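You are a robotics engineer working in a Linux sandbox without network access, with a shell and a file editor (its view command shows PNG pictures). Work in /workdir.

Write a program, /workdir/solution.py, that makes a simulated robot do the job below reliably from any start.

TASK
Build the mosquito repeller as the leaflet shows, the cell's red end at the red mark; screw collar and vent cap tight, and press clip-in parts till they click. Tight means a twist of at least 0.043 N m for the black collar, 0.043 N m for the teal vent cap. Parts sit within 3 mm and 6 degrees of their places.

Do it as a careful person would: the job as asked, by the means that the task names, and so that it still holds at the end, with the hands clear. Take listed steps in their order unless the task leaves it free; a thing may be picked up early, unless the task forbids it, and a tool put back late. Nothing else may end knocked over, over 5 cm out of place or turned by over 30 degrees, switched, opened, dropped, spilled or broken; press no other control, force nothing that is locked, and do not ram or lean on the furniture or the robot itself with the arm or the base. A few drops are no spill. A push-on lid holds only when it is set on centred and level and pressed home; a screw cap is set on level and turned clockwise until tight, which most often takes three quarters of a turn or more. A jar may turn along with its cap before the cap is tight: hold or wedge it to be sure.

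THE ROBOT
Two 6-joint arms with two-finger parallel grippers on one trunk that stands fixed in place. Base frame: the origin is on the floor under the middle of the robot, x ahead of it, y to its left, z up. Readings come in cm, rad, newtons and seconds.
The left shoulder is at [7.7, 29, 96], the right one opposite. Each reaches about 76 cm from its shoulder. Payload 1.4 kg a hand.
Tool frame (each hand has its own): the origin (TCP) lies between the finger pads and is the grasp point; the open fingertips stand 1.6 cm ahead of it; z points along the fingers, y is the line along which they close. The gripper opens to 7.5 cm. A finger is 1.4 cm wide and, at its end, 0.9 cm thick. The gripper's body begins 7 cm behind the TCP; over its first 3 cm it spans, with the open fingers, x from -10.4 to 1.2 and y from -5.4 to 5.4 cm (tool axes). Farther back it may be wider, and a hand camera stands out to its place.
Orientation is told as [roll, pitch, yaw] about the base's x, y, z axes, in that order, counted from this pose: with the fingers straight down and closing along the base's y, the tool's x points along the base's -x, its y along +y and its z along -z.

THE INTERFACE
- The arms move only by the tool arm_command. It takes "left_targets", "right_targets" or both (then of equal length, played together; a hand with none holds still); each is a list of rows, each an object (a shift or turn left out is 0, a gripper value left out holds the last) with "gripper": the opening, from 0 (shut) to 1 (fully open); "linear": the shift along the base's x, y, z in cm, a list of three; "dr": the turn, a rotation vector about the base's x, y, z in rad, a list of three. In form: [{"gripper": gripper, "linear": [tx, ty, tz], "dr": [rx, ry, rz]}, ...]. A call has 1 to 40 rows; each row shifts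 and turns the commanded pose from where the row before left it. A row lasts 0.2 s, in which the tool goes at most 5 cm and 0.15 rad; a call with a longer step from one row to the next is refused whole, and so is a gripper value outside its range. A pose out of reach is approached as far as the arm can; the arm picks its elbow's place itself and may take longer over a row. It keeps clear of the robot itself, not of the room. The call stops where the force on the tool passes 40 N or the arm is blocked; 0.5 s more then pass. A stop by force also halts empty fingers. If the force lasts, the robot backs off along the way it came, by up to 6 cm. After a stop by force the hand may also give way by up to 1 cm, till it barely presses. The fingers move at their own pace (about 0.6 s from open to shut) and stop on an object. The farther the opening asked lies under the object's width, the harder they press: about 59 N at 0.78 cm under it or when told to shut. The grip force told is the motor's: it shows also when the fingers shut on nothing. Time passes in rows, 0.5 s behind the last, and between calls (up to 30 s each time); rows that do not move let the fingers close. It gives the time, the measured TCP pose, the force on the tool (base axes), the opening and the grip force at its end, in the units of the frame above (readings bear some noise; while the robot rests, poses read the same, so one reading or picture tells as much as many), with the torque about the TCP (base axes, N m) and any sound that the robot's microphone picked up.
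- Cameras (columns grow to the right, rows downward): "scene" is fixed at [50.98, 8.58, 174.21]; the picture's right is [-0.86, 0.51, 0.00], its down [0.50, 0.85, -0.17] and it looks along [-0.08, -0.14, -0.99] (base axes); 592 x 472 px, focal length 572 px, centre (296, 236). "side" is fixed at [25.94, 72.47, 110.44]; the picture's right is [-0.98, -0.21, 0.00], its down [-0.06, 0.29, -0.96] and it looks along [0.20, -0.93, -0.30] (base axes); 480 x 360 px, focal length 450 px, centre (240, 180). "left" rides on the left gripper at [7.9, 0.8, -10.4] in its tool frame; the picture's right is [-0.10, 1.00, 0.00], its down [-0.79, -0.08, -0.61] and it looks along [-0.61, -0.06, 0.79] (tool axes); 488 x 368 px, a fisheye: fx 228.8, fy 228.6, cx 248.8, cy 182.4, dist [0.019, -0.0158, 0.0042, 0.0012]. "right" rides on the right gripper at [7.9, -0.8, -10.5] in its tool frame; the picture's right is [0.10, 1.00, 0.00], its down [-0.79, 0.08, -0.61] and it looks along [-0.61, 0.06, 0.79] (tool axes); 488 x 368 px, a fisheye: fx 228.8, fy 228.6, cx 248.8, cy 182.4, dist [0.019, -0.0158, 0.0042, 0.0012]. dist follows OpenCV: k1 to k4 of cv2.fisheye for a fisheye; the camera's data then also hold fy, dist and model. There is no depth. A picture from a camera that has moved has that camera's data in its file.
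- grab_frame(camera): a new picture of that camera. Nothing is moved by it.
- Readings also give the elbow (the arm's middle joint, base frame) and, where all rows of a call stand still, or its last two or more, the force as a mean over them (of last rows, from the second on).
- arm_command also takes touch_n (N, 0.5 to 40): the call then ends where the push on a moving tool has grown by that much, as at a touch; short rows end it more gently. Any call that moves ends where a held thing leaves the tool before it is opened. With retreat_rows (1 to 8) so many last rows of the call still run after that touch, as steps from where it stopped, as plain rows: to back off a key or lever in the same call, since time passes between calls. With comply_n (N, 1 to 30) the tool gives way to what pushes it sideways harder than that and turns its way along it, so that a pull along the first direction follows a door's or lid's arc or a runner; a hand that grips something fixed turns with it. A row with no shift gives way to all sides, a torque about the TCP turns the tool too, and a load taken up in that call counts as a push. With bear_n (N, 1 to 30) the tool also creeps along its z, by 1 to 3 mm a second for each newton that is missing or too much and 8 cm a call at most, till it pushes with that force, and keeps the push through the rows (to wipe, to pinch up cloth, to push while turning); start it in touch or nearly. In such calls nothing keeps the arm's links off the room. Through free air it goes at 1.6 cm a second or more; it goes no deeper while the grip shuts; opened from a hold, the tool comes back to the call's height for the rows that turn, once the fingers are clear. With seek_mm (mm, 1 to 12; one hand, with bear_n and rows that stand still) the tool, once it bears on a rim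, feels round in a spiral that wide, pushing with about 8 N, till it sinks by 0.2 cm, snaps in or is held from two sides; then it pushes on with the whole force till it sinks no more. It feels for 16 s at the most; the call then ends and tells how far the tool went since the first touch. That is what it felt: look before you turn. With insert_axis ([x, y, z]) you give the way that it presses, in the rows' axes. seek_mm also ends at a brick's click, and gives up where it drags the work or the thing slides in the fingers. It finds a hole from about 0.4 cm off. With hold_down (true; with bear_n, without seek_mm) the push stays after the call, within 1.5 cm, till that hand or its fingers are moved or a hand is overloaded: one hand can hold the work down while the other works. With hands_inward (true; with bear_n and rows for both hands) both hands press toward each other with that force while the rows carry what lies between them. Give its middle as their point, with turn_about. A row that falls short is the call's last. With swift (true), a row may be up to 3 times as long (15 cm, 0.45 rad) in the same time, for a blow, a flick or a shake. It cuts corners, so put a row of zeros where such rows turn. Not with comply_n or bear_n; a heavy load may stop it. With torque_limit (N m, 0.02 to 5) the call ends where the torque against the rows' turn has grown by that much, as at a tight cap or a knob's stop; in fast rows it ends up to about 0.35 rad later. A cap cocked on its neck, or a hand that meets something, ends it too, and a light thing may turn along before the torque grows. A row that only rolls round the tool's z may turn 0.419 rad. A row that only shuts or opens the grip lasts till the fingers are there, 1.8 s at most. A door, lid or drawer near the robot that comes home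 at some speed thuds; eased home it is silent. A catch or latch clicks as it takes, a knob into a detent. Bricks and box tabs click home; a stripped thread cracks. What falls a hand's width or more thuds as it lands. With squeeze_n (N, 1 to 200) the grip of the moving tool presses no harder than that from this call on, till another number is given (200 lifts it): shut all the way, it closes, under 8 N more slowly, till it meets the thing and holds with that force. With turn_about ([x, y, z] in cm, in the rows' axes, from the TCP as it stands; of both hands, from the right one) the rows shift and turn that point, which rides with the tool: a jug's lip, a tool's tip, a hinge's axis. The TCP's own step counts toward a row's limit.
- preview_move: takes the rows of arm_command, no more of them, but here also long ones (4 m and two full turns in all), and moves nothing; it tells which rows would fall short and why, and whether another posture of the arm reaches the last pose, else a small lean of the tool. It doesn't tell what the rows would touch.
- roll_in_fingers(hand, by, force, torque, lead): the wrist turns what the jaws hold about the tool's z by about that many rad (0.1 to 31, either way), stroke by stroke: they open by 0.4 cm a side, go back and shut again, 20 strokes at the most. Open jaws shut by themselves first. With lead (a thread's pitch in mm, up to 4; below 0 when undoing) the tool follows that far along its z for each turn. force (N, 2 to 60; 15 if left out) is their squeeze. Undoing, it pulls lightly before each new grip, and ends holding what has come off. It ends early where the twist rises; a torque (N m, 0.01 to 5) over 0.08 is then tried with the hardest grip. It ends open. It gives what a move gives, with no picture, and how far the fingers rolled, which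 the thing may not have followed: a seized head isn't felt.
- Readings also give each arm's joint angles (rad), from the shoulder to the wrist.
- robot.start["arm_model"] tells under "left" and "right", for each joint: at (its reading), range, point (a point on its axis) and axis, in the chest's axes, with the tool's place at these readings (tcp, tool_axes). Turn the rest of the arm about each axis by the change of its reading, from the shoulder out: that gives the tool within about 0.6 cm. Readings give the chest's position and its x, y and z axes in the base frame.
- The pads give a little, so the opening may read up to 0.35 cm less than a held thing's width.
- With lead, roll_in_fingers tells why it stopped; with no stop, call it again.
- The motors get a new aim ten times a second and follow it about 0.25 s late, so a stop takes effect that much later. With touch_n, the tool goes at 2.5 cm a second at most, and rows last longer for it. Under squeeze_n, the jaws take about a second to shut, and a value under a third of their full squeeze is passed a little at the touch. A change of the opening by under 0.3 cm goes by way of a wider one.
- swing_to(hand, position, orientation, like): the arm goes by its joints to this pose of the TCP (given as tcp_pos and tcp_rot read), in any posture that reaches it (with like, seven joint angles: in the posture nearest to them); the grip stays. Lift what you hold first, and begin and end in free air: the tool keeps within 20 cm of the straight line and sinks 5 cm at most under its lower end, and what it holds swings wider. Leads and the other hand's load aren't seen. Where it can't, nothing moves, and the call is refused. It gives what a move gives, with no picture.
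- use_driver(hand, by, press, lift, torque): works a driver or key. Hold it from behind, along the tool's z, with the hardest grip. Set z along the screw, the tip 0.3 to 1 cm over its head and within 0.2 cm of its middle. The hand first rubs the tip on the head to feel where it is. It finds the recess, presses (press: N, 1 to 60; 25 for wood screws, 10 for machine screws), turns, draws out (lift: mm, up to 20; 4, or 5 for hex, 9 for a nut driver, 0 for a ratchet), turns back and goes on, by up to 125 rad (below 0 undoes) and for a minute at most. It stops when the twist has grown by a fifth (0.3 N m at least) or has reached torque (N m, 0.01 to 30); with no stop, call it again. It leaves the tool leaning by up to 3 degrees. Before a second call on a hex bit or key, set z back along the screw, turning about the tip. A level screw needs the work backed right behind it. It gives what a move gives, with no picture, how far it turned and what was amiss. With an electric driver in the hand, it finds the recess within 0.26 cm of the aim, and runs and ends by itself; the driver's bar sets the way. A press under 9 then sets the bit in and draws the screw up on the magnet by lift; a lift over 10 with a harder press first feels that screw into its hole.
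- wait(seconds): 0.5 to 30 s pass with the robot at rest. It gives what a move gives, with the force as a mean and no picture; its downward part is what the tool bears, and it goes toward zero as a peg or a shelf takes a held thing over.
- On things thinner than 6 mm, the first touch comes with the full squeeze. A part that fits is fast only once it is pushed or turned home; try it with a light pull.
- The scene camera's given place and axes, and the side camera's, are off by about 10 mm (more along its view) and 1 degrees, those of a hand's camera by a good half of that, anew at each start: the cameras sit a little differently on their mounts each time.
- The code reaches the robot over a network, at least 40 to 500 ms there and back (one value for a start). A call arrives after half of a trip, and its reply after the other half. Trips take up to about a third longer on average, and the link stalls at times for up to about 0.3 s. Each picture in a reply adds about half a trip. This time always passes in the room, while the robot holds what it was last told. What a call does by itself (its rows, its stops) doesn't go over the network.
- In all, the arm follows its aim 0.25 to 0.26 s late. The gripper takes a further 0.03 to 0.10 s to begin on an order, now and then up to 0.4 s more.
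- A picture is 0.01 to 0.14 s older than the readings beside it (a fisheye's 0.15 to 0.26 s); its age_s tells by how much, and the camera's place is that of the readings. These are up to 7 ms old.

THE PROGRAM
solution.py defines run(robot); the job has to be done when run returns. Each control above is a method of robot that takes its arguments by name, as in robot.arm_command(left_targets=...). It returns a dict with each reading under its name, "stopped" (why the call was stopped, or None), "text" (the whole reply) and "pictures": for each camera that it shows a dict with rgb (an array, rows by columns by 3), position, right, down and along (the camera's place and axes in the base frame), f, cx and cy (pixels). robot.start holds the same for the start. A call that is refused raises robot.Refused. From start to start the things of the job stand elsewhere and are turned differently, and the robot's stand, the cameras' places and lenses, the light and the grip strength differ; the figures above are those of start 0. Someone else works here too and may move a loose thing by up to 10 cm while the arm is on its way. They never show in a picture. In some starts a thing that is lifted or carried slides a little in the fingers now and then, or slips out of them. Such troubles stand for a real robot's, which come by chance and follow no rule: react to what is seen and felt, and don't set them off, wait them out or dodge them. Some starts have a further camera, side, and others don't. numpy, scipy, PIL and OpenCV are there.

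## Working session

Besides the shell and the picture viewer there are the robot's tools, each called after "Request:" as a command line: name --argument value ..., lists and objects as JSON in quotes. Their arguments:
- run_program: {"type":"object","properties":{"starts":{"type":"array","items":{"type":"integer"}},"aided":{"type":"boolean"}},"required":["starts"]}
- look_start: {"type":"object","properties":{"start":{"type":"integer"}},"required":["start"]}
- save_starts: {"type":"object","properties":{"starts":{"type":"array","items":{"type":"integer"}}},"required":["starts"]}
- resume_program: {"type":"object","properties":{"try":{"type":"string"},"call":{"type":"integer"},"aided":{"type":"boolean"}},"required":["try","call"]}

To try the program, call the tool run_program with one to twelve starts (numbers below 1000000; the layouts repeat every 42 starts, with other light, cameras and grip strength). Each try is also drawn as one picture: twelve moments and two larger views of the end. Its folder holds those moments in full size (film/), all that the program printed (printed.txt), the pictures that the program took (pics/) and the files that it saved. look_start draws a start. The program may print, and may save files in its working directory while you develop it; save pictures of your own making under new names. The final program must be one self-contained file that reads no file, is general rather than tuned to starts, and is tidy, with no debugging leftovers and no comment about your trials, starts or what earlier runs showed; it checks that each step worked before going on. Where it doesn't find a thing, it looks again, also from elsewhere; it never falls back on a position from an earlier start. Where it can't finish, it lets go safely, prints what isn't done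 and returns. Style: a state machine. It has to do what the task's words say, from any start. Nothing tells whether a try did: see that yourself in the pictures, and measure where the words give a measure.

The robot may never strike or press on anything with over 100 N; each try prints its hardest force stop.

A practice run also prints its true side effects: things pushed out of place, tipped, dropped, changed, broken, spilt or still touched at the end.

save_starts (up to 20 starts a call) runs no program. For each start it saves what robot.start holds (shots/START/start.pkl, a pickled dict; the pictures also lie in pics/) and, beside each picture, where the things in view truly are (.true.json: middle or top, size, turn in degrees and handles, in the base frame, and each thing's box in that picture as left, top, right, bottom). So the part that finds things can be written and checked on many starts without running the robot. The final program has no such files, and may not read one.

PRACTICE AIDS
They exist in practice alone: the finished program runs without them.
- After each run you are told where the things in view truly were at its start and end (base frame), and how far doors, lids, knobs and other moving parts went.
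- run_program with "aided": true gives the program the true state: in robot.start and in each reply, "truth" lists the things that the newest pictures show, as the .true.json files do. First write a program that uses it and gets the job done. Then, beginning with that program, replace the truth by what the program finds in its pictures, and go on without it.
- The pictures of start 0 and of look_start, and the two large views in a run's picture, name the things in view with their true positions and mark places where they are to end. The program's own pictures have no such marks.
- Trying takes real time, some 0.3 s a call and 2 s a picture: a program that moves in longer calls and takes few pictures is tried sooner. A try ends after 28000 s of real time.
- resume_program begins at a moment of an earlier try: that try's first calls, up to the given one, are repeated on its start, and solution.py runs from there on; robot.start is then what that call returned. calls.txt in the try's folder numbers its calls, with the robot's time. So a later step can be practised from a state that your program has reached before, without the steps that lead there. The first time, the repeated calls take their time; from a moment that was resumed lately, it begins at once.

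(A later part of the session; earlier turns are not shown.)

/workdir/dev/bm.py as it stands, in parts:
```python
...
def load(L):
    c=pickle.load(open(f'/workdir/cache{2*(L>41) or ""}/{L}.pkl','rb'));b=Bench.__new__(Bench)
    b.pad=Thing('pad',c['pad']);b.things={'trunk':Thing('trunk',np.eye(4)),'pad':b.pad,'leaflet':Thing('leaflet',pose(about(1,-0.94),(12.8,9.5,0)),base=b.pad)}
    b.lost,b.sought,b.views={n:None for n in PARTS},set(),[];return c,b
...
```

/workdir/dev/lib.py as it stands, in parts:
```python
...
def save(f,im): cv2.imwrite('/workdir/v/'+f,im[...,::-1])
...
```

Request:
run_program --starts '[1010,1011,1012,1013,1014,1015,1016,1017]'

```text
start 1010: the program ran to its end; ended at 1667 s after 821 calls; force stops 0; side effects: none; picture: runs/052_start1010/film.png
truly, at the start (base frame, cm): weighted heater foot middle [41.9, 23.5, 76.6], turned -66.0 degrees; green heater cell middle [44.8, -18.5, 77.1], turned -90.0 degrees; amber refill middle [46.0, -5.7, 79.1], turned -90.0 degrees; beige wick middle [46.0, -12.0, 79.4], turned -90.0 degrees; teal cell cover middle [33.3, -18.5, 76.8], turned -90.0 degrees; white wick holder middle [26.1, 0.1, 75.8], turned 94.0 degrees; black collar middle [32.8, -25.1, 76.1], turned 96.0 degrees; white heater shell middle [46.8, 1.4, 80.1], turned -124.0 degrees; brown heating ring middle [30.4, 23.9, 76.1], turned -168.0 degrees; teal vent cap middle [35.0, 8.4, 77.1], turned 0.0 degrees; orange button cap middle [30.1, 18.6, 75.8], turned 86.0 degrees; green lamp lens middle [38.2, -28.5, 75.8], turned 55.0 degrees; grey parts pad middle [38.8, -7.5, 75.7], turned -90.0 degrees; mosquito repeller leaflet middle [61.5, 2.0, 88.3], turned -90.0 degrees
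truly, at the end (base frame, cm): weighted heater foot middle [41.9, 23.6, 76.6], turned -66.0 degrees; green heater cell middle [42.8, 21.5, 77.4], turned -66.0 degrees; amber refill middle [40.4, 26.9, 79.7], turned -66.0 degrees; beige wick middle [40.3, 26.9, 81.7], turned -39.0 degrees; teal cell cover middle [42.8, 21.6, 77.9], turned 114.0 degrees; white wick holder middle [40.4, 26.9, 82.5], turned 127.0 degrees; black collar middle [40.4, 26.9, 82.4], turned 10.0 degrees; white heater shell middle [40.4, 26.9, 81.1], turned 114.0 degrees; brown heating ring middle [40.4, 26.9, 84.9], turned 114.0 degrees; teal vent cap middle [40.4, 26.9, 85.4], turned -92.0 degrees; orange button cap middle [42.4, 17.5, 77.6], turned 84.0 degrees; green lamp lens middle [46.1, 19.1, 77.6], turned -167.0 degrees; grey parts pad middle [38.8, -7.5, 75.7], turned -90.0 degrees

start 1011: the program ran to its end; ended at 1866 s after 967 calls; force stops 0; side effects: none; picture: runs/052_start1011/film.png
truly, at the start (base frame, cm): weighted heater foot middle [56.0, 18.1, 76.6], turned -162.0 degrees; green heater cell middle [59.8, -23.5, 77.1], turned -90.0 degrees; amber refill middle [59.1, -9.8, 79.1], turned -167.0 degrees; beige wick middle [61.0, -17.0, 79.4], turned -90.0 degrees; teal cell cover middle [56.3, -35.1, 75.9], turned 133.0 degrees; white wick holder middle [44.1, 10.9, 75.7], turned 30.0 degrees; black collar middle [50.6, -18.9, 77.5], turned 158.0 degrees; white heater shell middle [60.4, 1.7, 80.1], turned -141.0 degrees; brown heating ring middle [53.8, -10.7, 77.1], turned -90.0 degrees; teal vent cap middle [50.8, 4.8, 76.2], turned -25.0 degrees; orange button cap middle [46.3, -10.7, 76.6], turned -90.0 degrees; green lamp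 lens middle [40.6, -23.6, 75.6], turned -90.0 degrees; grey parts pad middle [53.8, -12.5, 75.7], turned -90.0 degrees
truly, at the end (base frame, cm): weighted heater foot middle [47.8, 23.5, 76.6], turned -163.0 degrees; green heater cell middle [45.7, 22.9, 77.4], turned -163.0 degrees; amber refill middle [51.2, 24.7, 79.7], turned 17.0 degrees; beige wick middle [51.2, 24.6, 81.7], turned -16.0 degrees; teal cell cover middle [45.7, 22.9, 77.9], turned 17.0 degrees; white wick holder middle [51.2, 24.7, 82.5], turned -111.0 degrees; black collar middle [51.2, 24.7, 82.4], turned 134.0 degrees; white heater shell middle [51.2, 24.6, 81.1], turned -163.0 degrees; brown heating ring middle [51.2, 24.6, 84.9], turned 17.0 degrees; teal vent cap middle [51.2, 24.6, 85.4], turned -111.0 degrees; orange button cap middle [41.7, 23.7, 77.6], turned 150.0 degrees; green lamp lens middle [42.9, 19.9, 77.6], turned 165.0 degrees
the fingers missed the wick

start 1012: the program ran to its end; ended at 2110 s after 931 calls; force stops 0; side effects: none; picture: runs/052_start1012/film.png
truly, at the start (base frame, cm): weighted heater foot middle [50.0, 11.3, 76.6], turned -90.0 degrees; green heater cell middle [54.8, -28.5, 77.1], turned -90.0 degrees; amber refill middle [43.3, -8.1, 79.1], turned 118.0 degrees; beige wick middle [56.0, -22.0, 79.4], turned -90.0 degrees; teal cell cover middle [48.8, -39.4, 75.9], turned -1.0 degrees; white wick holder middle [57.7, 6.4, 75.7], turned -56.0 degrees; black collar middle [44.9, -21.6, 77.5], turned -11.0 degrees; white heater shell middle [55.2, -8.8, 80.1], turned -101.0 degrees; brown heating ring middle [57.4, -0.5, 76.1], turned -170.0 degrees; teal vent cap middle [47.0, -1.4, 77.0], turned 7.0 degrees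; orange button cap middle [41.3, -15.7, 76.6], turned -90.0 degrees; green lamp lens middle [36.7, -19.1, 75.8], turned -133.0 degrees; grey parts pad middle [48.8, -17.5, 75.7], turned -90.0 degrees; mosquito repeller leaflet middle [71.5, -8.0, 88.3], turned -90.0 degrees
truly, at the end (base frame, cm): weighted heater foot middle [43.4, 15.2, 76.6], turned -91.0 degrees; green heater cell middle [43.4, 13.0, 77.4], turned -91.0 degrees; amber refill middle [43.4, 18.7, 79.7], turned -91.0 degrees; beige wick middle [43.4, 18.7, 81.7], turned -127.0 degrees; teal cell cover middle [43.4, 13.0, 77.9], turned -91.0 degrees; white wick holder middle [43.4, 18.7, 82.5], turned -101.0 degrees; black collar middle [43.4, 18.7, 82.4], turned 52.0 degrees; white heater shell middle [43.4, 18.8, 81.1], turned 89.0 degrees; brown heating ring middle [43.4, 18.8, 84.9], turned -91.0 degrees; teal vent cap middle [43.4, 18.8, 85.4], turned -108.0 degrees; orange button cap middle [41.3, 9.4, 77.6], turned -124.0 degrees; green lamp lens middle [45.3, 9.4, 77.6], turned -22.0 degrees; grey parts pad middle [48.8, -17.5, 75.7], turned -90.0 degrees

start 1013: the program ran to its end; ended at 2029 s after 1071 calls; force stops 0; side effects: none; picture: runs/052_start1013/film.png
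truly, at the start (base frame, cm): weighted heater foot middle [41.3, 23.0, 76.6], turned -173.0 degrees; green heater cell middle [49.8, -18.5, 77.1], turned -90.0 degrees; amber refill middle [44.7, 13.3, 76.5], turned -1.0 degrees; beige wick middle [51.0, -12.0, 79.4], turned -90.0 degrees; teal cell cover middle [32.4, -20.5, 76.1], turned 17.0 degrees; white wick holder middle [36.3, 2.3, 76.5], turned -90.0 degrees; black collar middle [52.4, -25.0, 76.3], turned -178.0 degrees; white heater shell middle [52.1, 10.2, 78.7], turned -167.0 degrees; brown heating ring middle [43.8, -5.7, 77.1], turned -90.0 degrees; teal vent cap middle [33.2, -5.1, 77.6], turned -121.0 degrees; orange button cap middle [36.6, 10.8, 75.8], turned -87.0 degrees; green lamp lens middle [37.5, -27.7, 75.8], turned -171.0 degrees; grey parts pad middle [43.8, -7.5, 75.7], turned -90.0 degrees; mosquito repeller leaflet middle [66.5, 2.0, 88.3], turned -90.0 degrees
truly, at the end (base frame, cm): weighted heater foot middle [41.3, 23.0, 76.6], turned -173.0 degrees; green heater cell middle [39.1, 22.8, 77.4], turned -173.0 degrees; amber refill middle [44.9, 23.5, 79.7], turned -173.0 degrees; beige wick middle [44.8, 23.5, 81.6], turned -45.0 degrees; teal cell cover middle [39.2, 22.8, 77.9], turned 7.0 degrees; white wick holder middle [44.9, 23.5, 82.5], turned -82.0 degrees; black collar middle [44.9, 23.5, 82.4], turned 76.0 degrees; white heater shell middle [44.9, 23.5, 81.1], turned -173.0 degrees; brown heating ring middle [44.9, 23.5, 84.9], turned 9.0 degrees; teal vent cap middle [44.9, 23.5, 85.4], turned 19.0 degrees; orange button cap middle [35.3, 24.3, 77.6], turned -35.0 degrees; green lamp lens middle [35.8, 20.3, 77.6], turned -138.0 degrees; grey parts pad middle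 [43.8, -7.6, 75.7], turned -90.0 degrees
the heater cell does not find its way in

start 1014: the program ran to its end; ended at 1735 s after 760 calls; force stops 0; side effects: none; picture: runs/052_start1014/film.png
truly, at the start (base frame, cm): weighted heater foot middle [42.1, 10.3, 76.6], turned -89.0 degrees; green heater cell middle [44.8, -28.5, 77.1], turned -90.0 degrees; amber refill middle [40.6, -15.5, 79.1], turned -20.0 degrees; beige wick middle [46.0, -22.0, 79.4], turned -90.0 degrees; teal cell cover middle [32.3, -38.2, 75.9], turned 80.0 degrees; white wick holder middle [41.3, -1.8, 75.7], turned -166.0 degrees; black collar middle [46.7, -34.4, 76.1], turned 7.0 degrees; white heater shell middle [30.0, -7.4, 80.1], turned 34.0 degrees; brown heating ring middle [30.7, 8.5, 76.1], turned -9.0 degrees; teal vent cap middle [47.6, -2.0, 77.2], turned 168.0 degrees; orange button cap middle [29.7, 0.9, 75.8], turned 150.0 degrees; green lamp lens middle [41.4, -38.4, 75.8], turned -65.0 degrees; grey parts pad middle [38.8, -17.5, 75.7], turned -90.0 degrees; mosquito repeller leaflet middle [61.5, -8.0, 88.3], turned -90.0 degrees
truly, at the end (base frame, cm): weighted heater foot middle [42.1, 10.3, 76.6], turned -89.0 degrees; green heater cell middle [42.2, 8.1, 77.4], turned -89.0 degrees; amber refill middle [42.1, 13.9, 79.7], turned -90.0 degrees; beige wick middle [42.1, 13.9, 81.6], turned -123.0 degrees; teal cell cover middle [42.2, 8.1, 77.9], turned 91.0 degrees; white wick holder middle [42.1, 13.9, 82.5], turned -97.0 degrees; black collar middle [42.1, 13.9, 82.4], turned 51.0 degrees; white heater shell middle [42.1, 13.9, 81.1], turned -89.0 degrees; brown heating ring middle [42.1, 13.9, 84.9], turned 90.0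 degrees; teal vent cap middle [42.1, 13.9, 85.4], turned 82.0 degrees; orange button cap middle [40.2, 4.5, 77.6], turned 83.0 degrees; green lamp lens middle [44.2, 4.6, 77.6], turned -63.0 degrees; grey parts pad middle [38.8, -17.5, 75.7], turned -90.0 degrees
no longer in its place: refill

start 1015: the program ran to its end; ended at 1613 s after 759 calls; force stops 0; side effects: none; picture: runs/052_start1015/film.png
truly, at the start (base frame, cm): weighted heater foot middle [40.6, 17.2, 76.6], turned -179.0 degrees; green heater cell middle [49.8, -23.5, 77.1], turned -90.0 degrees; amber refill middle [43.9, -3.1, 79.1], turned -65.0 degrees; beige wick middle [51.0, -17.0, 79.4], turned -90.0 degrees; teal cell cover middle [31.3, -26.0, 76.6], turned -52.0 degrees; white wick holder middle [35.2, 3.0, 75.7], turned 39.0 degrees; black collar middle [45.7, -33.1, 76.1], turned -179.0 degrees; white heater shell middle [36.8, -9.6, 80.1], turned -161.0 degrees; brown heating ring middle [51.6, 4.1, 76.1], turned 163.0 degrees; teal vent cap middle [44.7, -9.0, 77.6], turned 1.0 degrees; orange button cap middle [52.9, 18.6, 75.8], turned 32.0 degrees; green lamp lens middle [48.7, -27.7, 75.8], turned -26.0 degrees; grey parts pad middle [43.8, -12.5, 75.7], turned -90.0 degrees; mosquito repeller leaflet middle [66.5, -3.0, 88.3], turned -90.0 degrees
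truly, at the end (base frame, cm): weighted heater foot middle [40.6, 17.2, 76.6], turned -179.0 degrees; green heater cell middle [38.5, 17.1, 77.4], turned -179.0 degrees; amber refill middle [44.2, 17.3, 79.7], turned 1.0 degrees; beige wick middle [44.3, 17.3, 81.7], turned -149.0 degrees; teal cell cover middle [38.4, 17.1, 77.9], turned -179.0 degrees; white wick holder middle [44.2, 17.3, 82.5], turned -84.0 degrees; black collar middle [44.2, 17.3, 82.4], turned 18.0 degrees; white heater shell middle [44.2, 17.3, 81.1], turned -178.0 degrees; brown heating ring middle [44.2, 17.3, 84.9], turned 2.0 degrees; teal vent cap middle [44.2, 17.3, 85.4], turned -160.0 degrees; orange button cap middle [34.8, 19.1, 77.6], turned -56.0 degrees; green lamp lens middle [34.9, 15.1, 77.6], turned -118.0 degrees; grey parts pad middle [43.8, -12.5, 75.7], turned -90.0 degrees

start 1016: the program ran to its end; ended at 1879 s after 837 calls; force stops 0; side effects: none; picture: runs/052_start1016/film.png
truly, at the start (base frame, cm): weighted heater foot middle [41.7, 28.5, 76.6], turned 78.0 degrees; green heater cell middle [44.8, -13.5, 77.1], turned -90.0 degrees; amber refill middle [30.0, 17.0, 77.7], turned -171.0 degrees; beige wick middle [46.0, -7.0, 79.4], turned -90.0 degrees; teal cell cover middle [38.3, -25.4, 75.9], turned 30.0 degrees; white wick holder middle [46.9, 14.9, 75.7], turned 144.0 degrees; black collar middle [27.4, -21.4, 76.1], turned 53.0 degrees; white heater shell middle [30.8, 7.3, 80.1], turned -137.0 degrees; brown heating ring middle [38.8, -0.7, 77.1], turned -90.0 degrees; teal vent cap middle [45.8, 1.0, 77.6], turned 31.0 degrees; orange button cap middle [31.3, -0.7, 76.6], turned -90.0 degrees; green lamp lens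 middle [31.3, -17.4, 76.6], turned 114.0 degrees; grey parts pad middle [38.8, -2.5, 75.7], turned -90.0 degrees; mosquito repeller leaflet middle [61.5, 7.0, 88.3], turned -90.0 degrees
truly, at the end (base frame, cm): weighted heater foot middle [41.7, 28.4, 76.6], turned 77.0 degrees; green heater cell middle [42.3, 30.6, 77.4], turned 77.0 degrees; amber refill middle [41.0, 24.9, 79.7], turned 77.0 degrees; beige wick middle [41.0, 24.9, 81.7], turned -59.0 degrees; teal cell cover middle [42.2, 30.6, 77.9], turned -102.0 degrees; white wick holder middle [41.0, 24.9, 82.5], turned -157.0 degrees; black collar middle [41.0, 24.9, 82.4], turned 1.0 degrees; white heater shell middle [41.0, 24.9, 81.1], turned -103.0 degrees; brown heating ring middle [41.0, 24.9, 84.9], turned -102.0 degrees; teal vent cap middle [41.0, 24.9, 85.4], turned -25.0 degrees; orange button cap middle [45.0, 33.7, 77.6], turned -11.0 degrees; green lamp lens middle [41.0, 34.5, 77.6], turned -164.0 degrees
no longer in its place: lamp lens

start 1017: the program ran to its end; ended at 1148 s after 448 calls; force stops 0; side effects: none; picture: runs/052_start1017/film.png
truly, at the start (base frame, cm): weighted heater foot middle [37.1, 27.6, 76.6], turned 157.0 degrees; green heater cell middle [49.8, -13.5, 77.1], turned -90.0 degrees; amber refill middle [49.7, 26.9, 77.7], turned -17.0 degrees; beige wick middle [51.0, -7.0, 79.4], turned -90.0 degrees; teal cell cover middle [38.3, -13.5, 76.8], turned -90.0 degrees; white wick holder middle [52.5, 18.7, 75.7], turned 158.0 degrees; black collar middle [36.1, -20.7, 76.1], turned 172.0 degrees; white heater shell middle [49.6, 3.7, 80.1], turned -156.0 degrees; brown heating ring middle [35.0, 13.4, 76.3], turned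 -149.0 degrees; teal vent cap middle [42.9, 13.3, 77.1], turned -30.0 degrees; orange button cap middle [49.1, 15.3, 75.8], turned -21.0 degrees; green lamp lens middle [39.2, -24.7, 75.8], turned 120.0 degrees; grey parts pad middle [43.8, -2.5, 75.7], turned -90.0 degrees; mosquito repeller leaflet middle [66.5, 7.0, 88.3], turned -90.0 degrees
truly, at the end (base frame, cm): weighted heater foot middle [37.0, 27.6, 76.6], turned 157.0 degrees; green heater cell middle [35.0, 28.5, 77.4], turned 157.0 degrees; amber refill middle [49.7, 26.9, 77.7], turned -17.0 degrees; beige wick middle [51.0, -7.0, 79.4], turned -90.0 degrees; teal cell cover middle [35.0, 28.5, 77.9], turned 157.0 degrees; white wick holder middle [52.5, 18.7, 75.7], turned 158.0 degrees; black collar middle [36.1, -20.7, 76.1], turned 172.0 degrees; white heater shell middle [49.6, 3.7, 80.1], turned -156.0 degrees; brown heating ring middle [35.0, 13.4, 76.3], turned -149.0 degrees; teal vent cap middle [42.9, 13.3, 77.1], turned -30.0 degrees; orange button cap middle [49.1, 15.3, 75.8], turned -21.0 degrees; green lamp lens middle [39.9, -11.5, 77.2], turned 123.0 degrees
no longer in its place: heater shell
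no longer in its place: heater shell
no longer in its place: heater shell
no longer in its place: heater shell
no longer in its place: heater shell
no longer in its place: heater shell
no longer in its place: heater shell
no longer in its place: heater shell
no longer in its place: heater shell
no longer in its place: heater shell
no longer in its place: heater shell
no longer in its place: heater shell
Not done: lamp lens, button cap, refill, wick holder, collar, wick, heater shell, heating ring, vent cap
```

```bash
cd /workdir; python3 - <<'E'
import json,glob,os,numpy as np
from PIL import Image, ImageDraw
R='runs/052_start1017'
calls=[l.split() for l in open(R+'/calls.txt')]
pics=sorted((int(os.path.basename(f).split('_')[0]),f) for f in glob.glob(R+'/pics/*.json') if not os.path.basename(f).startswith('000'))
g=0;line=[];sel=[]
for c in calls:
    k=c[3]
    if k=='grab_frame':
        n,f=pics[g];g+=1
        if int(c[0])>150 and len(sel)<42:
            j=json.load(open(f));print(c[0],c[1],os.path.basename(f),''.join(line),j['position']);sel.append(f)
        line=[]
    elif k!='wait': line.append(k[0])
W=Image.new('RGB',(325*6,245*5))
for i,f in enumerate(sel[4:34]):
    im=Image.open(f[:-4]+'png').convert('RGB').resize((325,245));ImageDraw.Draw(im).text((3,3),os.path.basename(f),fill=(255,255,0));W.paste(im,(325*(i%6),245*(i//6)))
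W.save('v/a.png')
E
```

```text
155 339.1 186_left.json aaaaaas [31.61, 21.26, 93.01]
158 343.1 189_left.json a [31.6, 21.45, 91.12]
163 351.8 194_left.json aaa [31.7, 21.46, 90.95]
175 374.9 207_right.json aaaaaaaaaa [32.47, -20.7, 92.81]
178 380.3 211_right.json a [29.56, -33.27, 89.59]
182 388.3 215_right.json as [32.42, -21.32, 89.24]
185 391.7 218_right.json a [32.03, -21.65, 87.85]
196 413.9 230_right.json aaaaaaaas [35.03, -9.05, 90.73]
202 430.6 237_left.json aaaa [40.06, 13.6, 102.86]
205 436.6 240_left.json a [33.74, -3.51, 99.47]
208 450.5 244_left.json a [37.17, -1.76, 92.32]
212 459.7 248_left.json aa [49.78, 18.07, 92.33]
216 470.6 252_left.json aa [34.74, 3.78, 91.03]
220 476.5 257_left.json aa [37.04, 6.04, 97.63]
225 493.1 262_right.json aas [35.45, -8.22, 91.22]
231 509.8 269_left.json aaaa [38.35, 11.62, 103.17]
234 515.2 272_left.json a [33.83, -3.5, 99.63]
237 529.4 275_left.json a [37.26, -1.91, 92.45]
241 538.0 280_left.json aa [44.39, 16.92, 92.62]
244 546.8 283_left.json a [34.82, 3.73, 91.01]
248 553.4 287_left.json aa [36.92, 3.57, 97.64]
253 570.7 293_right.json aas [35.3, -8.28, 91.26]
259 588.1 299_left.json aaaa [49.68, 19.99, 101.09]
262 593.7 303_left.json a [34.72, 13.48, 99.54]
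267 615.1 308_right.json aas [35.42, -8.31, 91.15]
273 631.9 315_left.json aaaa [46.63, 19.69, 101.18]
276 638.2 318_left.json a [32.31, 6.84, 99.5]
281 660.2 324_right.json aas [35.45, -8.33, 91.23]
287 677.0 330_left.json aaaa [43.67, 18.69, 101.12]
290 683.0 333_left.json a [32.17, 3.16, 99.43]
293 698.5 337_left.json a [37.23, -1.75, 92.54]
297 707.3 341_left.json aa [49.72, 18.03, 92.43]
300 715.0 344_left.json a [39.03, 14.63, 90.86]
304 721.4 348_left.json aa [38.94, 10.9, 97.51]
309 739.8 354_right.json aas [35.34, -8.33, 91.2]
315 756.6 360_left.json aaaa [40.02, 13.57, 102.93]
318 762.6 363_left.json a [33.82, -3.57, 99.4]
321 777.5 367_left.json a [37.23, -1.74, 92.56]
325 786.9 371_left.json aa [49.84, 18.18, 92.39]
328 796.9 374_left.json a [34.76, 3.71, 90.91]
332 803.1 378_left.json aa [37.14, 6.05, 97.59]
337 820.8 384_right.json aas [35.35, -8.32, 91.22]
```

View /workdir/v/a.png

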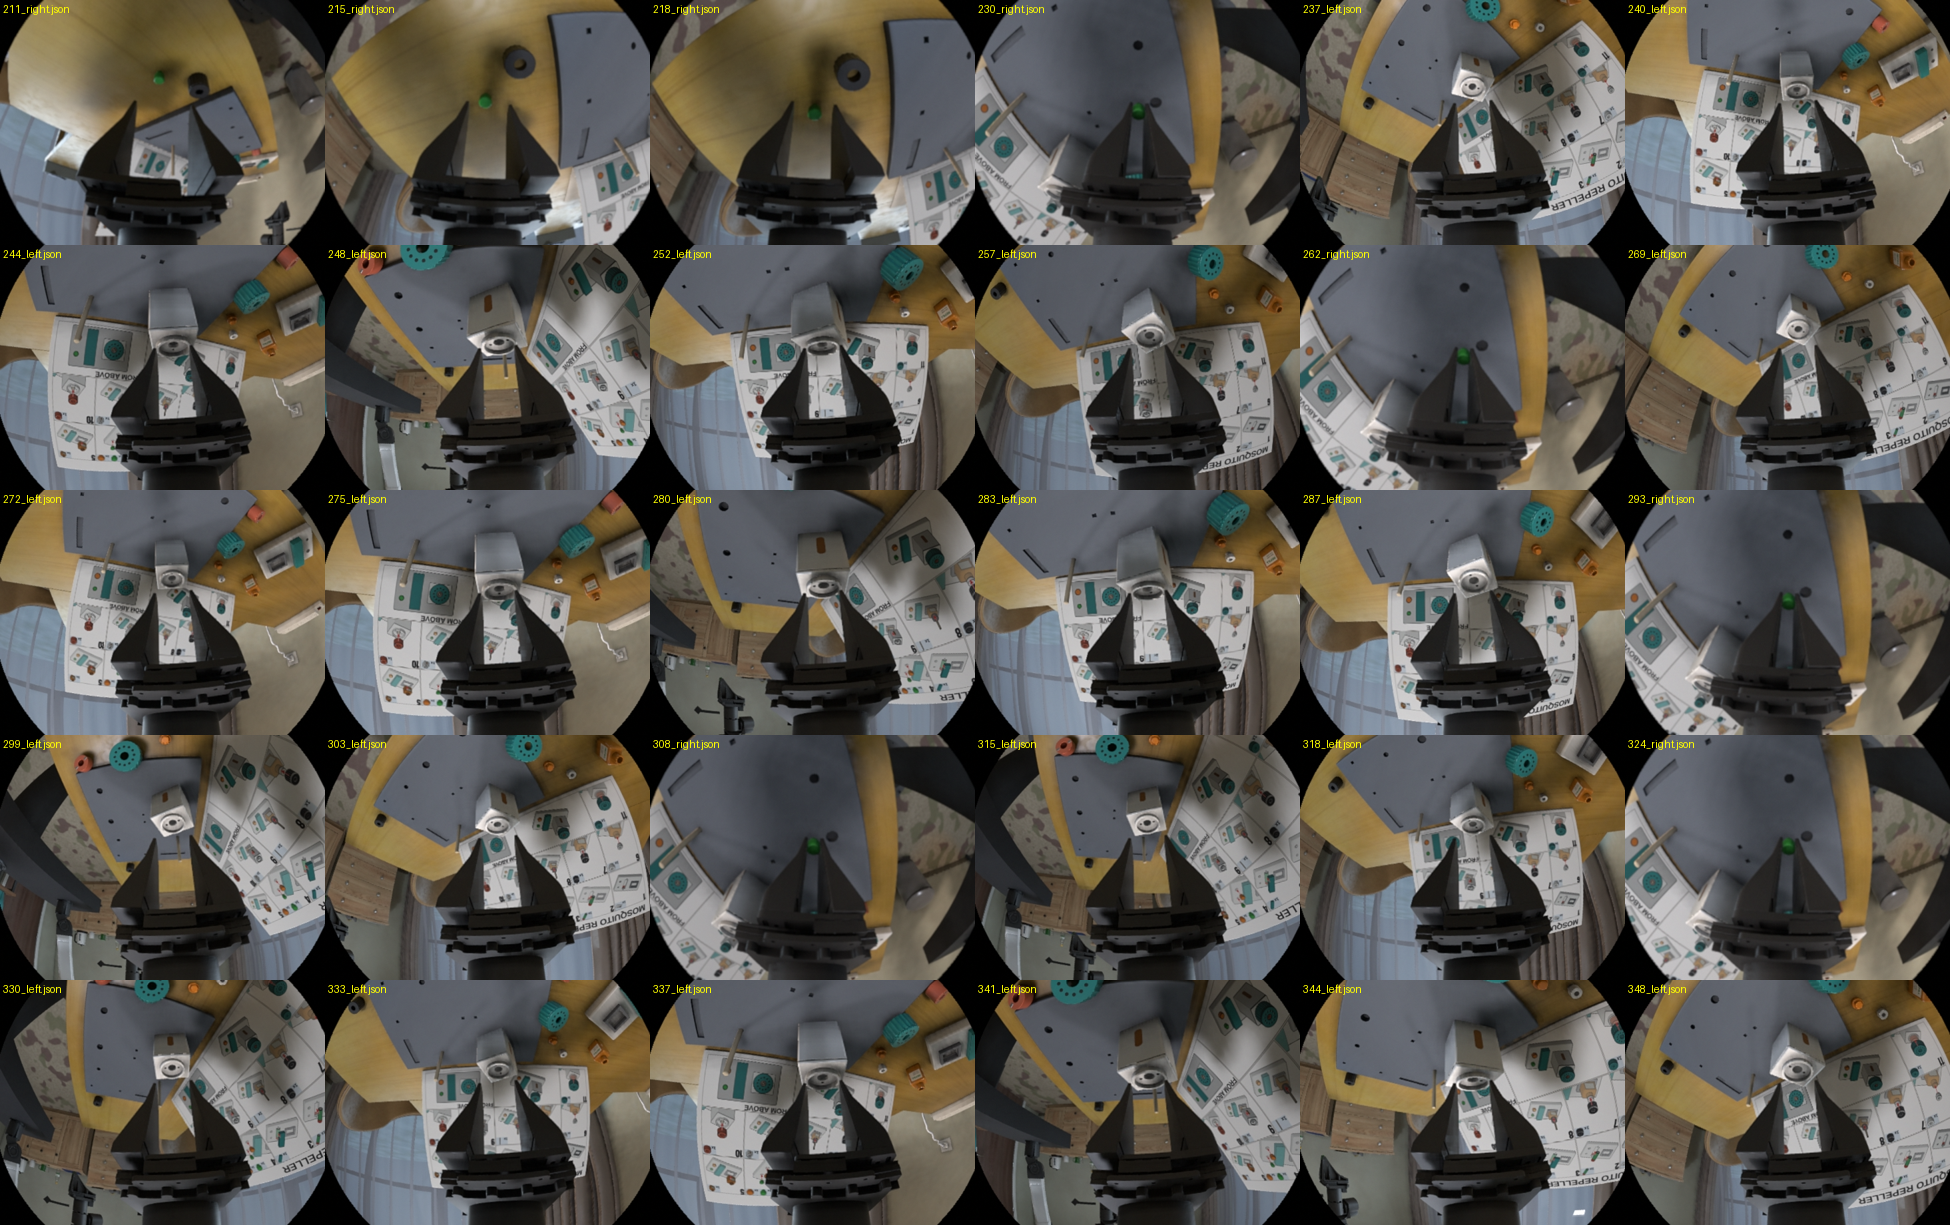

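Request:
save_starts --starts '[1017]'

```text
shots/1017: start.pkl, pics/000_scene.true.json, pics/000_right.true.json, pics/000_left.true.json, pics/000_side.true.json
```

```bash
cd /workdir; grep -n "def check_around" -A48 src/j_bench.py; grep -n "def lose" -A14 src/j_bench.py; grep -n "self.lost" src/*.py; grep -n "check_around" src/*.py
```

```text
111:    def check_around(self, view, point, needed=None):
112-        """Gives up the places of loose parts near a point that the view does not confirm."""
113-        strays = {needed} if needed and self.things[needed].rating < FOUND and not self.things[needed].base else set()
114-        for thing in self.scene if view in self.views else ():
115-            if thing.name in PARTS and not thing.base and norm(thing.middle[:2] - point[:2]) < 20:
116-                shown = view.skin(thing, self.scene)[2].sum()
117-                if shown > max(40, 0.4 * view.skin(thing, [], masked=False)[2].sum()) and rating(thing, [view], self.scene) < 0.1:
118-                    strays.add(thing.name)
119-        for name in strays:
120-            self.lose(name)
121-        if strays:
122-            self.views = [view]
123-            raise Trouble("no longer in its place: " + ", ".join(PARTS[name].title for name in strays))
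124-
125-    def balance(self, hand, view):
126-        """Takes the pad's colour as the camera's grey."""
127-        uv = view.skin(self.pad, self.scene)[0]
128-        if len(uv) > 300 and len(hand.whites) < 6:
129-            hand.whites.append(np.median(view.sample(uv), 0))
130-            hand.white[:], view.beside_pad = np.median(hand.whites, 0), view.without([self.pad], 15).free
131-            for old in self.views:
132-                old.maps.pop("colours", None)
133-
134-    def look_at(self, hand, point, distance, name=None, **where):
135-        relief = self.relief()
136-        T, cost = hand.vantage(point, distance, relief, **where)
137-        if cost < 100:
138-            self.use(hand)
139-            hand.travel(T, relief)
140-            self.look(hand, name)
141-
142-    def nearest_hand(self, point):
143-        return min(self.hands, key=lambda hand: norm(point - hand.chain.base) + 15 * bool(hand.held))
144-
145-    def search(self, name, grid):
146-        """Looks for a part in the recent views and keeps it if it is found."""
147-        found, known, foot = [], self.things.get(name), self.things.get("foot")
148-        for platform in (self.pad, foot) if self.views else ():
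149-            if platform is self.pad or foot and name != "foot" and over(foot, grid, -1).any() and not (found and found[0].rating > SURE):
150-                found = sorted(found + Search(name, self.views, self.scene, platform).run(grid, known), key=lambda thing: -thing.rating)
151-        if found and found[0].rating > FOUND:
152-            rivals = [thing.rating for thing in found if name != "wick" and thing.T[:3, 2] @ found[0].T[:3, 2] < 0.95]
153-            found[0].lead = found[0].rating - max(rivals, default=0)
154-            self.place(found[0])
155-        elif name in self.things:
156-            self.lose(name)
157-        elif found and (found[0].rating > 0.15 or self.lost[name] is None):
158-            self.lost[name] = found[0].middle
159-        return found[0] if found else None
61:    def lose(self, name):
62-        self.lost[name] = self.things.pop(name).middle
63-
64-    def look(self, hand, name=None):
65-        """Takes a picture and fits the camera, the held part and the things in view to it.
66-
67-        Returns the view; the named part gets a rating of how well it was seen.
68-        """
69-        view = hand.snap()
70-        view.beside_pad = view.without([self.pad], 15).free
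71-        if hand.held:
72-            hand.check_grip(view, self.scene)
73-            view = view.without([Thing(hand.held.name, view.T @ inverse(hand.mount) @ hand.held.T)], 5)
74-        expected, prior, scene = view.T, view.cov, self.scene
75-        near = [thing for thing in scene if thing.name in PARTS and norm(thing.middle - view.eye) < 32
src/j_bench.py:18:        self.things, self.lost, self.views = {"trunk": Thing("trunk", np.eye(4))}, {}, []
src/j_bench.py:21:        self.lost, self.sought = {name: None for name in PARTS}, set()
src/j_bench.py:37:        for name, place in self.lost.items():
src/j_bench.py:54:        self.lost.pop(found.name, None)
src/j_bench.py:62:        self.lost[name] = self.things.pop(name).middle
src/j_bench.py:157:        elif found and (found[0].rating > 0.15 or self.lost[name] is None):
src/j_bench.py:158:            self.lost[name] = found[0].middle
src/j_bench.py:163:        self.views, centre, doubtful = [], self.pad.T[:3, 3], "foot" in self.lost
src/j_bench.py:167:        for name in [name for name in PARTS if name in self.lost]:
src/j_bench.py:190:        for name, place in list(self.lost.items()):
src/j_bench.py:193:                if name in self.lost:
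src/j_bench.py:195:        if set(needed) & set(self.lost):
src/j_bench.py:111:    def check_around(self, view, point, needed=None):
src/k_job.py:118:        self.bench.check_around(self.bench.look(hand, name), T[:3, 3], name)
```

```bash
cd /workdir; sed -n 1,110p src/j_bench.py; sed -n 160,260p src/j_bench.py; sed -n 95,200p src/k_job.py
```

```text
# ---------------------------------------------------------------- what is where

LYING_STILL = spread(0.15, 0.15, 0.005, 0.001, 0.001, 0.03)
SNUG = spread(0.02, 0.02, 0.005, 0.001, 0.001, 0.03)
SURVEY = {"right": [((-2, -8), 0), ((-1, -20), -0.6), ((-2, -2), 0.5), ((1, -16), 0.4)],
          "left": [((-2, 8), 0), ((-3, 26), 0.3), ((-2, 2), -0.4), ((1, 22), -0.7)]}
SIDES = (((-0.6, 0.45), (0.6, 0.7)), ((1.3, 0.45), (-1.3, 0.8)), ((0, 0.9), (0, 0.2)))      # bearing and slant of views


class Bench:
    """The things on the table, as the hands' cameras have seen them. The pad fixes the frame."""

    def __init__(self, robot):
        self.sounds = []
        self.hands = [Hand(robot, name, self.sounds) for name in ("left", "right")]
        self.things, self.lost, self.views = {"trunk": Thing("trunk", np.eye(4))}, {}, []
        views = [hand.view_of(robot.start["pictures"][hand.name]) for hand in self.hands]
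        self.place_pad(views + [View(robot.start["pictures"]["scene"])])
        self.lost, self.sought = {name: None for name in PARTS}, set()

    def place_pad(self, views):
        grid = table_grid((25, -35), (65, 20), 1)
        maps = [pad_evidence(view, shifted(np.tile(view.T, (grid.size // 3, 1, 1)), -grid.reshape(-1, 3)), 1.6) for view in views]
        total = sum(cv2.dilate(m.reshape(grid.shape[:2]), np.ones((5, 5))) for m in maps)
        self.pad = self.things["pad"] = Thing("pad", pose(t=grid.reshape(-1, 3)[cv2.GaussianBlur(total, (0, 0), 1.5).argmax()]))
        self.things["leaflet"] = Thing("leaflet", pose(about(1, -0.94), (LEAFLET_X, 9.5, 0)), base=self.pad)

    @property
    def scene(self):
        return list(self.things.values())

    def relief(self, *without):
        """The heights to keep above; where a lost part may be, that is its own height."""
        things, blanket = [thing for thing in self.scene if thing.name not in without], 0
        for name, place in self.lost.items():
            height = np.ptp(SHAPES[name].corners[:, 2]) + PAD_TOP
            if place is None:
                blanket = max(blanket, min(height, 9))
            else:
                radius = SHAPES[name].radius + 2 if name in self.sought else 13
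                things.append(Thing("area", pose(t=(*place[:2], TABLE)), shape=Shape(WOOD, 9).drum(radius, 0, height)))
        return Relief(things, blanket)

    def use(self, hand):
        """Gets the other hand out of the way."""
        for other in self.hands:
            if other is not hand:
                other.park(self.relief())

    def place(self, found):
        """Notes where a part is; what is fitted to it goes along."""
        self.lost.pop(found.name, None)
        self.sought.discard(found.name)
        for thing in self.scene:
            if thing.base and thing.base.name == found.name:
                thing.base = found
        self.things[found.name] = found

    def lose(self, name):
        self.lost[name] = self.things.pop(name).middle

    def look(self, hand, name=None):
        """Takes a picture and fits the camera, the held part and the things in view to it.

        Returns the view; the named part gets a rating of how well it was seen.
        """
        view = hand.snap()
        view.beside_pad = view.without([self.pad], 15).free
        if hand.held:
            hand.check_grip(view, self.scene)
            view = view.without([Thing(hand.held.name, view.T @ inverse(hand.mount) @ hand.held.T)], 5)
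        expected, prior, scene = view.T, view.cov, self.scene
        near = [thing for thing in scene if thing.name in PARTS and norm(thing.middle - view.eye) < 32
                and view.shows(view.project(apply(thing.T, thing.shape.corners))).mean() > 0.2]
        located = hand.locate(view, [self.pad, *near], scene)
        if name in self.things:
            target = self.things[name].base or self.things[name]
            target.cov = target.cov + spread(0.3, 0.3, 0, 0, 0, 0.05) * (0.01 if target.snug else 1)
            group = [thing for thing in scene if target in (thing, thing.base)]
            start = nudged(target.T, best_nudge(view, group, scene, target.T[:3, 3], target.cov))
            adjust([view], group, [target], scene, FINE[1:], [start])
        if located:
            loose = [thing for thing in scene if thing.name in PARTS and not thing.base and any(thing in (t, t.base) for t in near)]
            for thing in loose:
                thing.cov = SNUG if thing.snug else LYING_STILL if thing.level else thing.cov + spread(*[0.1] * 3, *[0.02] * 3)
            start, view.T = view.T, expected
            adjust([view], [self.pad, *near], [view, *loose], scene, (3, 2, 2), [start])
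            hand.cal.learn(view.sensitivity, prior, gap(view.T, expected), view.cov + spread(*[0.02] * 3, *[0.001] * 3))
            self.things["trunk"].T = pose(t=hand.cal.x[15:18] * [1, 1, 0])
            self.views = [*self.views[-11:], view]
            self.balance(hand, view)
        if name in self.things:
            self.things[name].rating = rating(self.things[name], [view], scene)
        return view

    def measure(self, name, views):
        """A fitted part as the views show it, and how far its highest end stands above its place."""
        home, scene = self.things[name], self.scene
        pivot = lever(home.T[:3, 3] - home.middle)
        cov = pivot @ spread(0.04, 0.04, 0.3, 0.05, 0.05, 0.01) @ pivot.T
        fits = [Thing(name, home.T, cov) for _ in range(2)]
        for seen, step in zip(fits, (np.zeros(6), best_nudge(views[-1], [home], scene, home.T[:3, 3], cov))):
            adjust(views, [seen], [seen], scene, FINE[2:], [nudged(home.T, step)])
            seen.rating = rating(seen, views, scene)
        best = fits[1] if fits[1].rating > fits[0].rating + 0.15 else fits[0]
        ends = np.outer(home.shape.corners[:, 2], EZ)
        return best, (apply(best.T, ends) - apply(home.T, ends))[:, 2].max()


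    def survey(self, turn=0.0):
        """Looks over the whole table and searches it for the parts that are lost."""
        self.views, centre, doubtful = [], self.pad.T[:3, 3], "foot" in self.lost
        for hand in reversed(self.hands):
            for offset, bearing in SURVEY[hand.name]:
                self.look_at(hand, centre + [*offset, 0], 33, bearing=bearing + turn)
        for name in [name for name in PARTS if name in self.lost]:
            self.search(name, table_grid(centre[:2] - [16, 34], centre[:2] + [13, 42], 0.4))
        if doubtful and "foot" in self.things and self.things["foot"].rating < SURE:
            self.inspect("foot", self.things["foot"].middle, 4, 25, turn)

    def look_around(self, point, distance, turn=0.0, name=None, sides=SIDES[0]):
        """Looks at a place from two sides."""
        hand = self.nearest_hand(point)
        for bearing, slant in sides:
            self.look_at(hand, point, distance, name, bearing=bearing + wrap(turn, 1.5), slant=slant)

    def inspect(self, name, point, reach, distance, turn=0.0):
        """Searches a place for a part with fresh views, and goes closer and further round while its pose is in doubt."""
        self.views = []
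        for sides in SIDES:
            self.look_around(point, distance, turn, sides=sides)
            found = self.search(name, table_grid(point[:2] - reach, point[:2] + reach, 0.3))
            if not found or found.rating < 0.1 or found.rating > SURE and found.lead > 0.2:
                break
            point, reach, distance = found.middle, 2, 14 + found.shape.radius

    def find_lost(self, turn, needed):
        """Looks for lost parts around where they were, and for those that are needed now all over the table."""
        for name, place in list(self.lost.items()):
            if place is not None and (name in needed or name not in self.sought):
                self.inspect(name, place, 13, 27, turn)
                if name in self.lost:
                    self.sought.add(name)
        if set(needed) & set(self.lost):
            self.survey(wrap(turn + 0.3, 1.2))
    def offset(self):
        """Where the tip is from its place at home, in the carrier's axes."""
        return (apply(self.hand.tool, self.tip) - apply(self.over_seat(0), self.tip)) @ self.carrier.T[:3, :3]

    def goal_costs(self, goals, relief, lift=3.0):
        """How badly each of some poses, and the way down to it, suits the part as it is held."""
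        tools = goals @ inverse(self.hand.held.T)
        joints, reach = self.hand.cal.solve(tools)
        reach = np.minimum(reach, self.hand.cal.solve(shifted(tools, lift * EZ))[1] + 0.03)
        room, least = (relief.close_room(tools, self.leg.width, self.leg.width + 1.0, tight) for tight in (False, True))
        cost = 10 * np.maximum(0.3 - reach, 0) + 100 * (reach < 0.02) + 2 * np.clip(0.2 - room, 0, 0.5) + 4 * np.maximum(0.2 - least, 0)
        return cost + 4 * tools[:, 2, 1] ** 2 + 2 * (1 + tools[:, 2, 2]) + 0.3 * np.abs(joints[:, 5])

    def seat_costs(self):
        seats, relief = seat_poses(self.name, self.carrier), self.bench.relief()
        return self.goal_costs(shifted(seats, self.part.spare * EZ), relief, lift_over(self.name, seats[0], relief) - 0.5)

    def hover(self, hand, T, opening=None, name=None):
        """Goes above a tool pose and makes sure that everything around it is still in its place."""
        relief = self.bench.relief()
        self.bench.use(hand)
        hand.travel(hand.clear_above(T, relief, opening or hand.width), relief, opening)
        hand.resync()
        self.bench.check_around(self.bench.look(hand, name), T[:3, 3], name)

    def check_attitude(self, T):
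        """The hand must not need a big turn to bring the held part down with this tool pose."""
        if norm(gap(T, self.hand.tool)[3:]) > 0.3:
            raise Trouble(f"the {self.part.title} has swung in the fingers")

    def withdraw(self, hand):
        hand.slide(hand.clear_above(hand.tool, self.bench.relief(), hand.width))

    def line_up(self, hand, T):
        """Brings the fingers exactly above a tool pose, before they go down past something close by."""
        hand.settle(shifted(T, (hand.tool - T)[2, 3] * EZ), FINGERTIP * EZ, within=0.08, tilt=0.03, above=(-0.4, 0.4))

    def close_on(self, name, leg):
        """Takes a leg's grip on a part and returns the part's pose in the tool frame. Fingers that shut on nothing go deeper."""
        bench, hand, thing = self.bench, leg.hand, self.bench.things[name]
        planned = squared_up(name, thing.T)

        def grasp(back=0.0):
            T = aligned(name, thing.T, planned) @ leg.grip
            return shifted(T, back * unit(EZ - T[2, 1] * T[:3, 1]))

        opening = bench.relief(name).widest_opening(grasp(), leg.width)
        self.hover(hand, grasp(2), opening, name)
        self.shunned.append((hand, grasp()))
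        if opening < leg.width + 1.5:
            self.line_up(hand, grasp(2))
            if (hand.tool - grasp())[2, 3] > 11:
                hand.slide(grasp(3))
                bench.look(hand, name)
                self.line_up(hand, grasp(2))
        if abs(grasp()[2, 1]) > 0.1:
            hand.slide(grasp(2))
        hand.slide(grasp(0.5))
        bench.look(hand, name)
        hand.settle(grasp(), FINGERTIP * EZ, within=0.07, tilt=0.025)
        for deeper in range(3):
            if deeper:
                hand.open_to(opening)
                hand.dip(0.22, FINGERTIP * EZ)
                hand.relax()
            before = inverse(hand.tool) @ aligned(name, thing.T, planned)
            hand.grip(0, squeeze_n=SQUEEZE)
            if hand.width > 0.2:
                break
        if not (0.5 * leg.width if leg.goals is None else leg.width - 0.37) < hand.width < leg.width + 0.2:
            raise Trouble(f"the fingers missed the {PARTS[name].title}")
        self.shunned.pop()
        return before

    def touch_top(self, name, leg):
        """Brings the fingertips down on a part."""
        hand, thing = leg.hand, self.bench.things[name]
        self.hover(hand, shifted(thing.T @ leg.grip, 0.5 * EZ), leg.width, name)
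        tool = shifted(thing.T @ leg.grip, 0.2 * EZ)
        self.line_up(hand, tool)
        hand.slide(shifted(tool, 0.8 * EZ), 0.6)
        hand.settle(tool, FINGERTIP * EZ, within=0.08, tilt=0.04, above=(0.5, 1.0))
        hand.dip(1.1, FINGERTIP * EZ)

    def inspect(self):
        self.bench.inspect(self.name, self.bench.things[self.name].middle, max(2, SHAPES[self.name].radius), 19, 0.3 * self.troubles)
        if self.name in self.bench.lost:
            raise Trouble(f"the {self.part.title} is not where it was")

    # States: finding and picking up.

    def survey(self):
        self.bench.survey()
        return self.locate

    def locate(self):
        bench, self.in_the_way = self.bench, self.in_the_way if self.holding else None
        if self.troubles >= MOST_TROUBLES or self.grips > MOST_GRIPS:
            return self.put_aside if self.holding else self.finish
        bench.find_lost(0.3 * self.troubles, needed=("foot", self.name))
        for name in ("foot", self.name):
            if name in bench.lost:
                raise Trouble(f"the {PARTS[name].title} is nowhere to be seen")
        if self.holding:
            return self.approach if self.leg.final else self.put_aside
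        if bench.things[self.name].base:
```

```bash
cd /workdir; ls; d=$(ls -d */052_start1017 052_start1017 2>/dev/null | head -1); echo $d; cat $d/printed.txt; sed -n 170,270p $d/calls.txt | cut -c1-200
```

```text
build.py
cache
cache2
dev
mont.py
pics
runs
shots
solution.py
src
src_v023
src_v037
src_v039
src_v041
src_v043
src_v045
src_v046
src_v049
src_v050
src_v051
start0
tru.py
v
runs/052_start1017
no longer in its place: heater shell
no longer in its place: heater shell
no longer in its place: heater shell
no longer in its place: heater shell
no longer in its place: heater shell
no longer in its place: heater shell
no longer in its place: heater shell
no longer in its place: heater shell
no longer in its place: heater shell
no longer in its place: heater shell
no longer in its place: heater shell
no longer in its place: heater shell
Not done: lamp lens, button cap, refill, wick holder, collar, wick, heater shell, heating ring, vent cap
170 364.1 s arm_command
171 366.0 s arm_command
172 370.2 s arm_command
173 373.7 s arm_command
174 374.8 s wait
175 374.9 s grab_frame
176 379.1 s arm_command
177 380.2 s wait
178 380.3 s grab_frame
179 386.3 s arm_command
180 387.1 s swing_to
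181 388.2 s wait
182 388.3 s grab_frame
183 390.5 s arm_command
184 391.6 s wait
185 391.7 s grab_frame
186 394.4 s arm_command
187 396.6 s arm_command
188 398.9 s arm_command
189 401.1 s arm_command
190 403.3 s arm_command
191 404.9 s arm_command
192 406.9 s arm_command
193 411.9 s arm_command
194 412.7 s swing_to
195 413.8 s wait
196 413.9 s grab_frame
197 415.8 s arm_command
198 418.7 s arm_command
199 424.6 s arm_command
200 429.4 s arm_command
201 430.5 s wait
202 430.6 s grab_frame
203 435.4 s arm_command
204 436.5 s wait
205 436.6 s grab_frame
206 449.3 s arm_command
207 450.4 s wait
208 450.5 s grab_frame
209 452.9 s arm_command
210 458.5 s arm_command
211 459.6 s wait
212 459.7 s grab_frame
213 464.4 s arm_command
214 469.5 s arm_command
215 470.6 s wait
216 470.6 s grab_frame
217 472.7 s arm_command
218 475.3 s arm_command
219 476.4 s wait
220 476.5 s grab_frame
221 485.4 s arm_command
222 491.1 s arm_command
223 491.9 s swing_to
224 493.0 s wait
225 493.1 s grab_frame
226 495.0 s arm_command
227 497.9 s arm_command
228 503.8 s arm_command
229 508.6 s arm_command
230 509.7 s wait
231 509.8 s grab_frame
232 514.1 s arm_command
233 515.1 s wait
234 515.2 s grab_frame
235 528.2 s arm_command
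236 529.3 s wait
237 529.4 s grab_frame
238 532.1 s arm_command
239 536.7 s arm_command
240 537.9 s wait
241 538.0 s grab_frame
242 545.6 s arm_command
243 546.7 s wait
244 546.8 s grab_frame
245 549.3 s arm_command
246 552.1 s arm_command
247 553.3 s wait
248 553.4 s grab_frame
249 563.0 s arm_command
250 568.7 s arm_command
251 569.5 s swing_to
252 570.6 s wait
253 570.7 s grab_frame
254 572.7 s arm_command
255 575.6 s arm_command
256 581.5 s arm_command
257 586.9 s arm_command
258 588.0 s wait
259 588.1 s grab_frame
260 592.5 s arm_command
261 593.6 s wait
262 593.7 s grab_frame
263 607.4 s arm_command
264 613.1 s arm_command
265 613.9 s swing_to
266 615.0 s wait
267 615.1 s grab_frame
268 617.0 s arm_command
269 619.8 s arm_command
270 625.8 s arm_command
```

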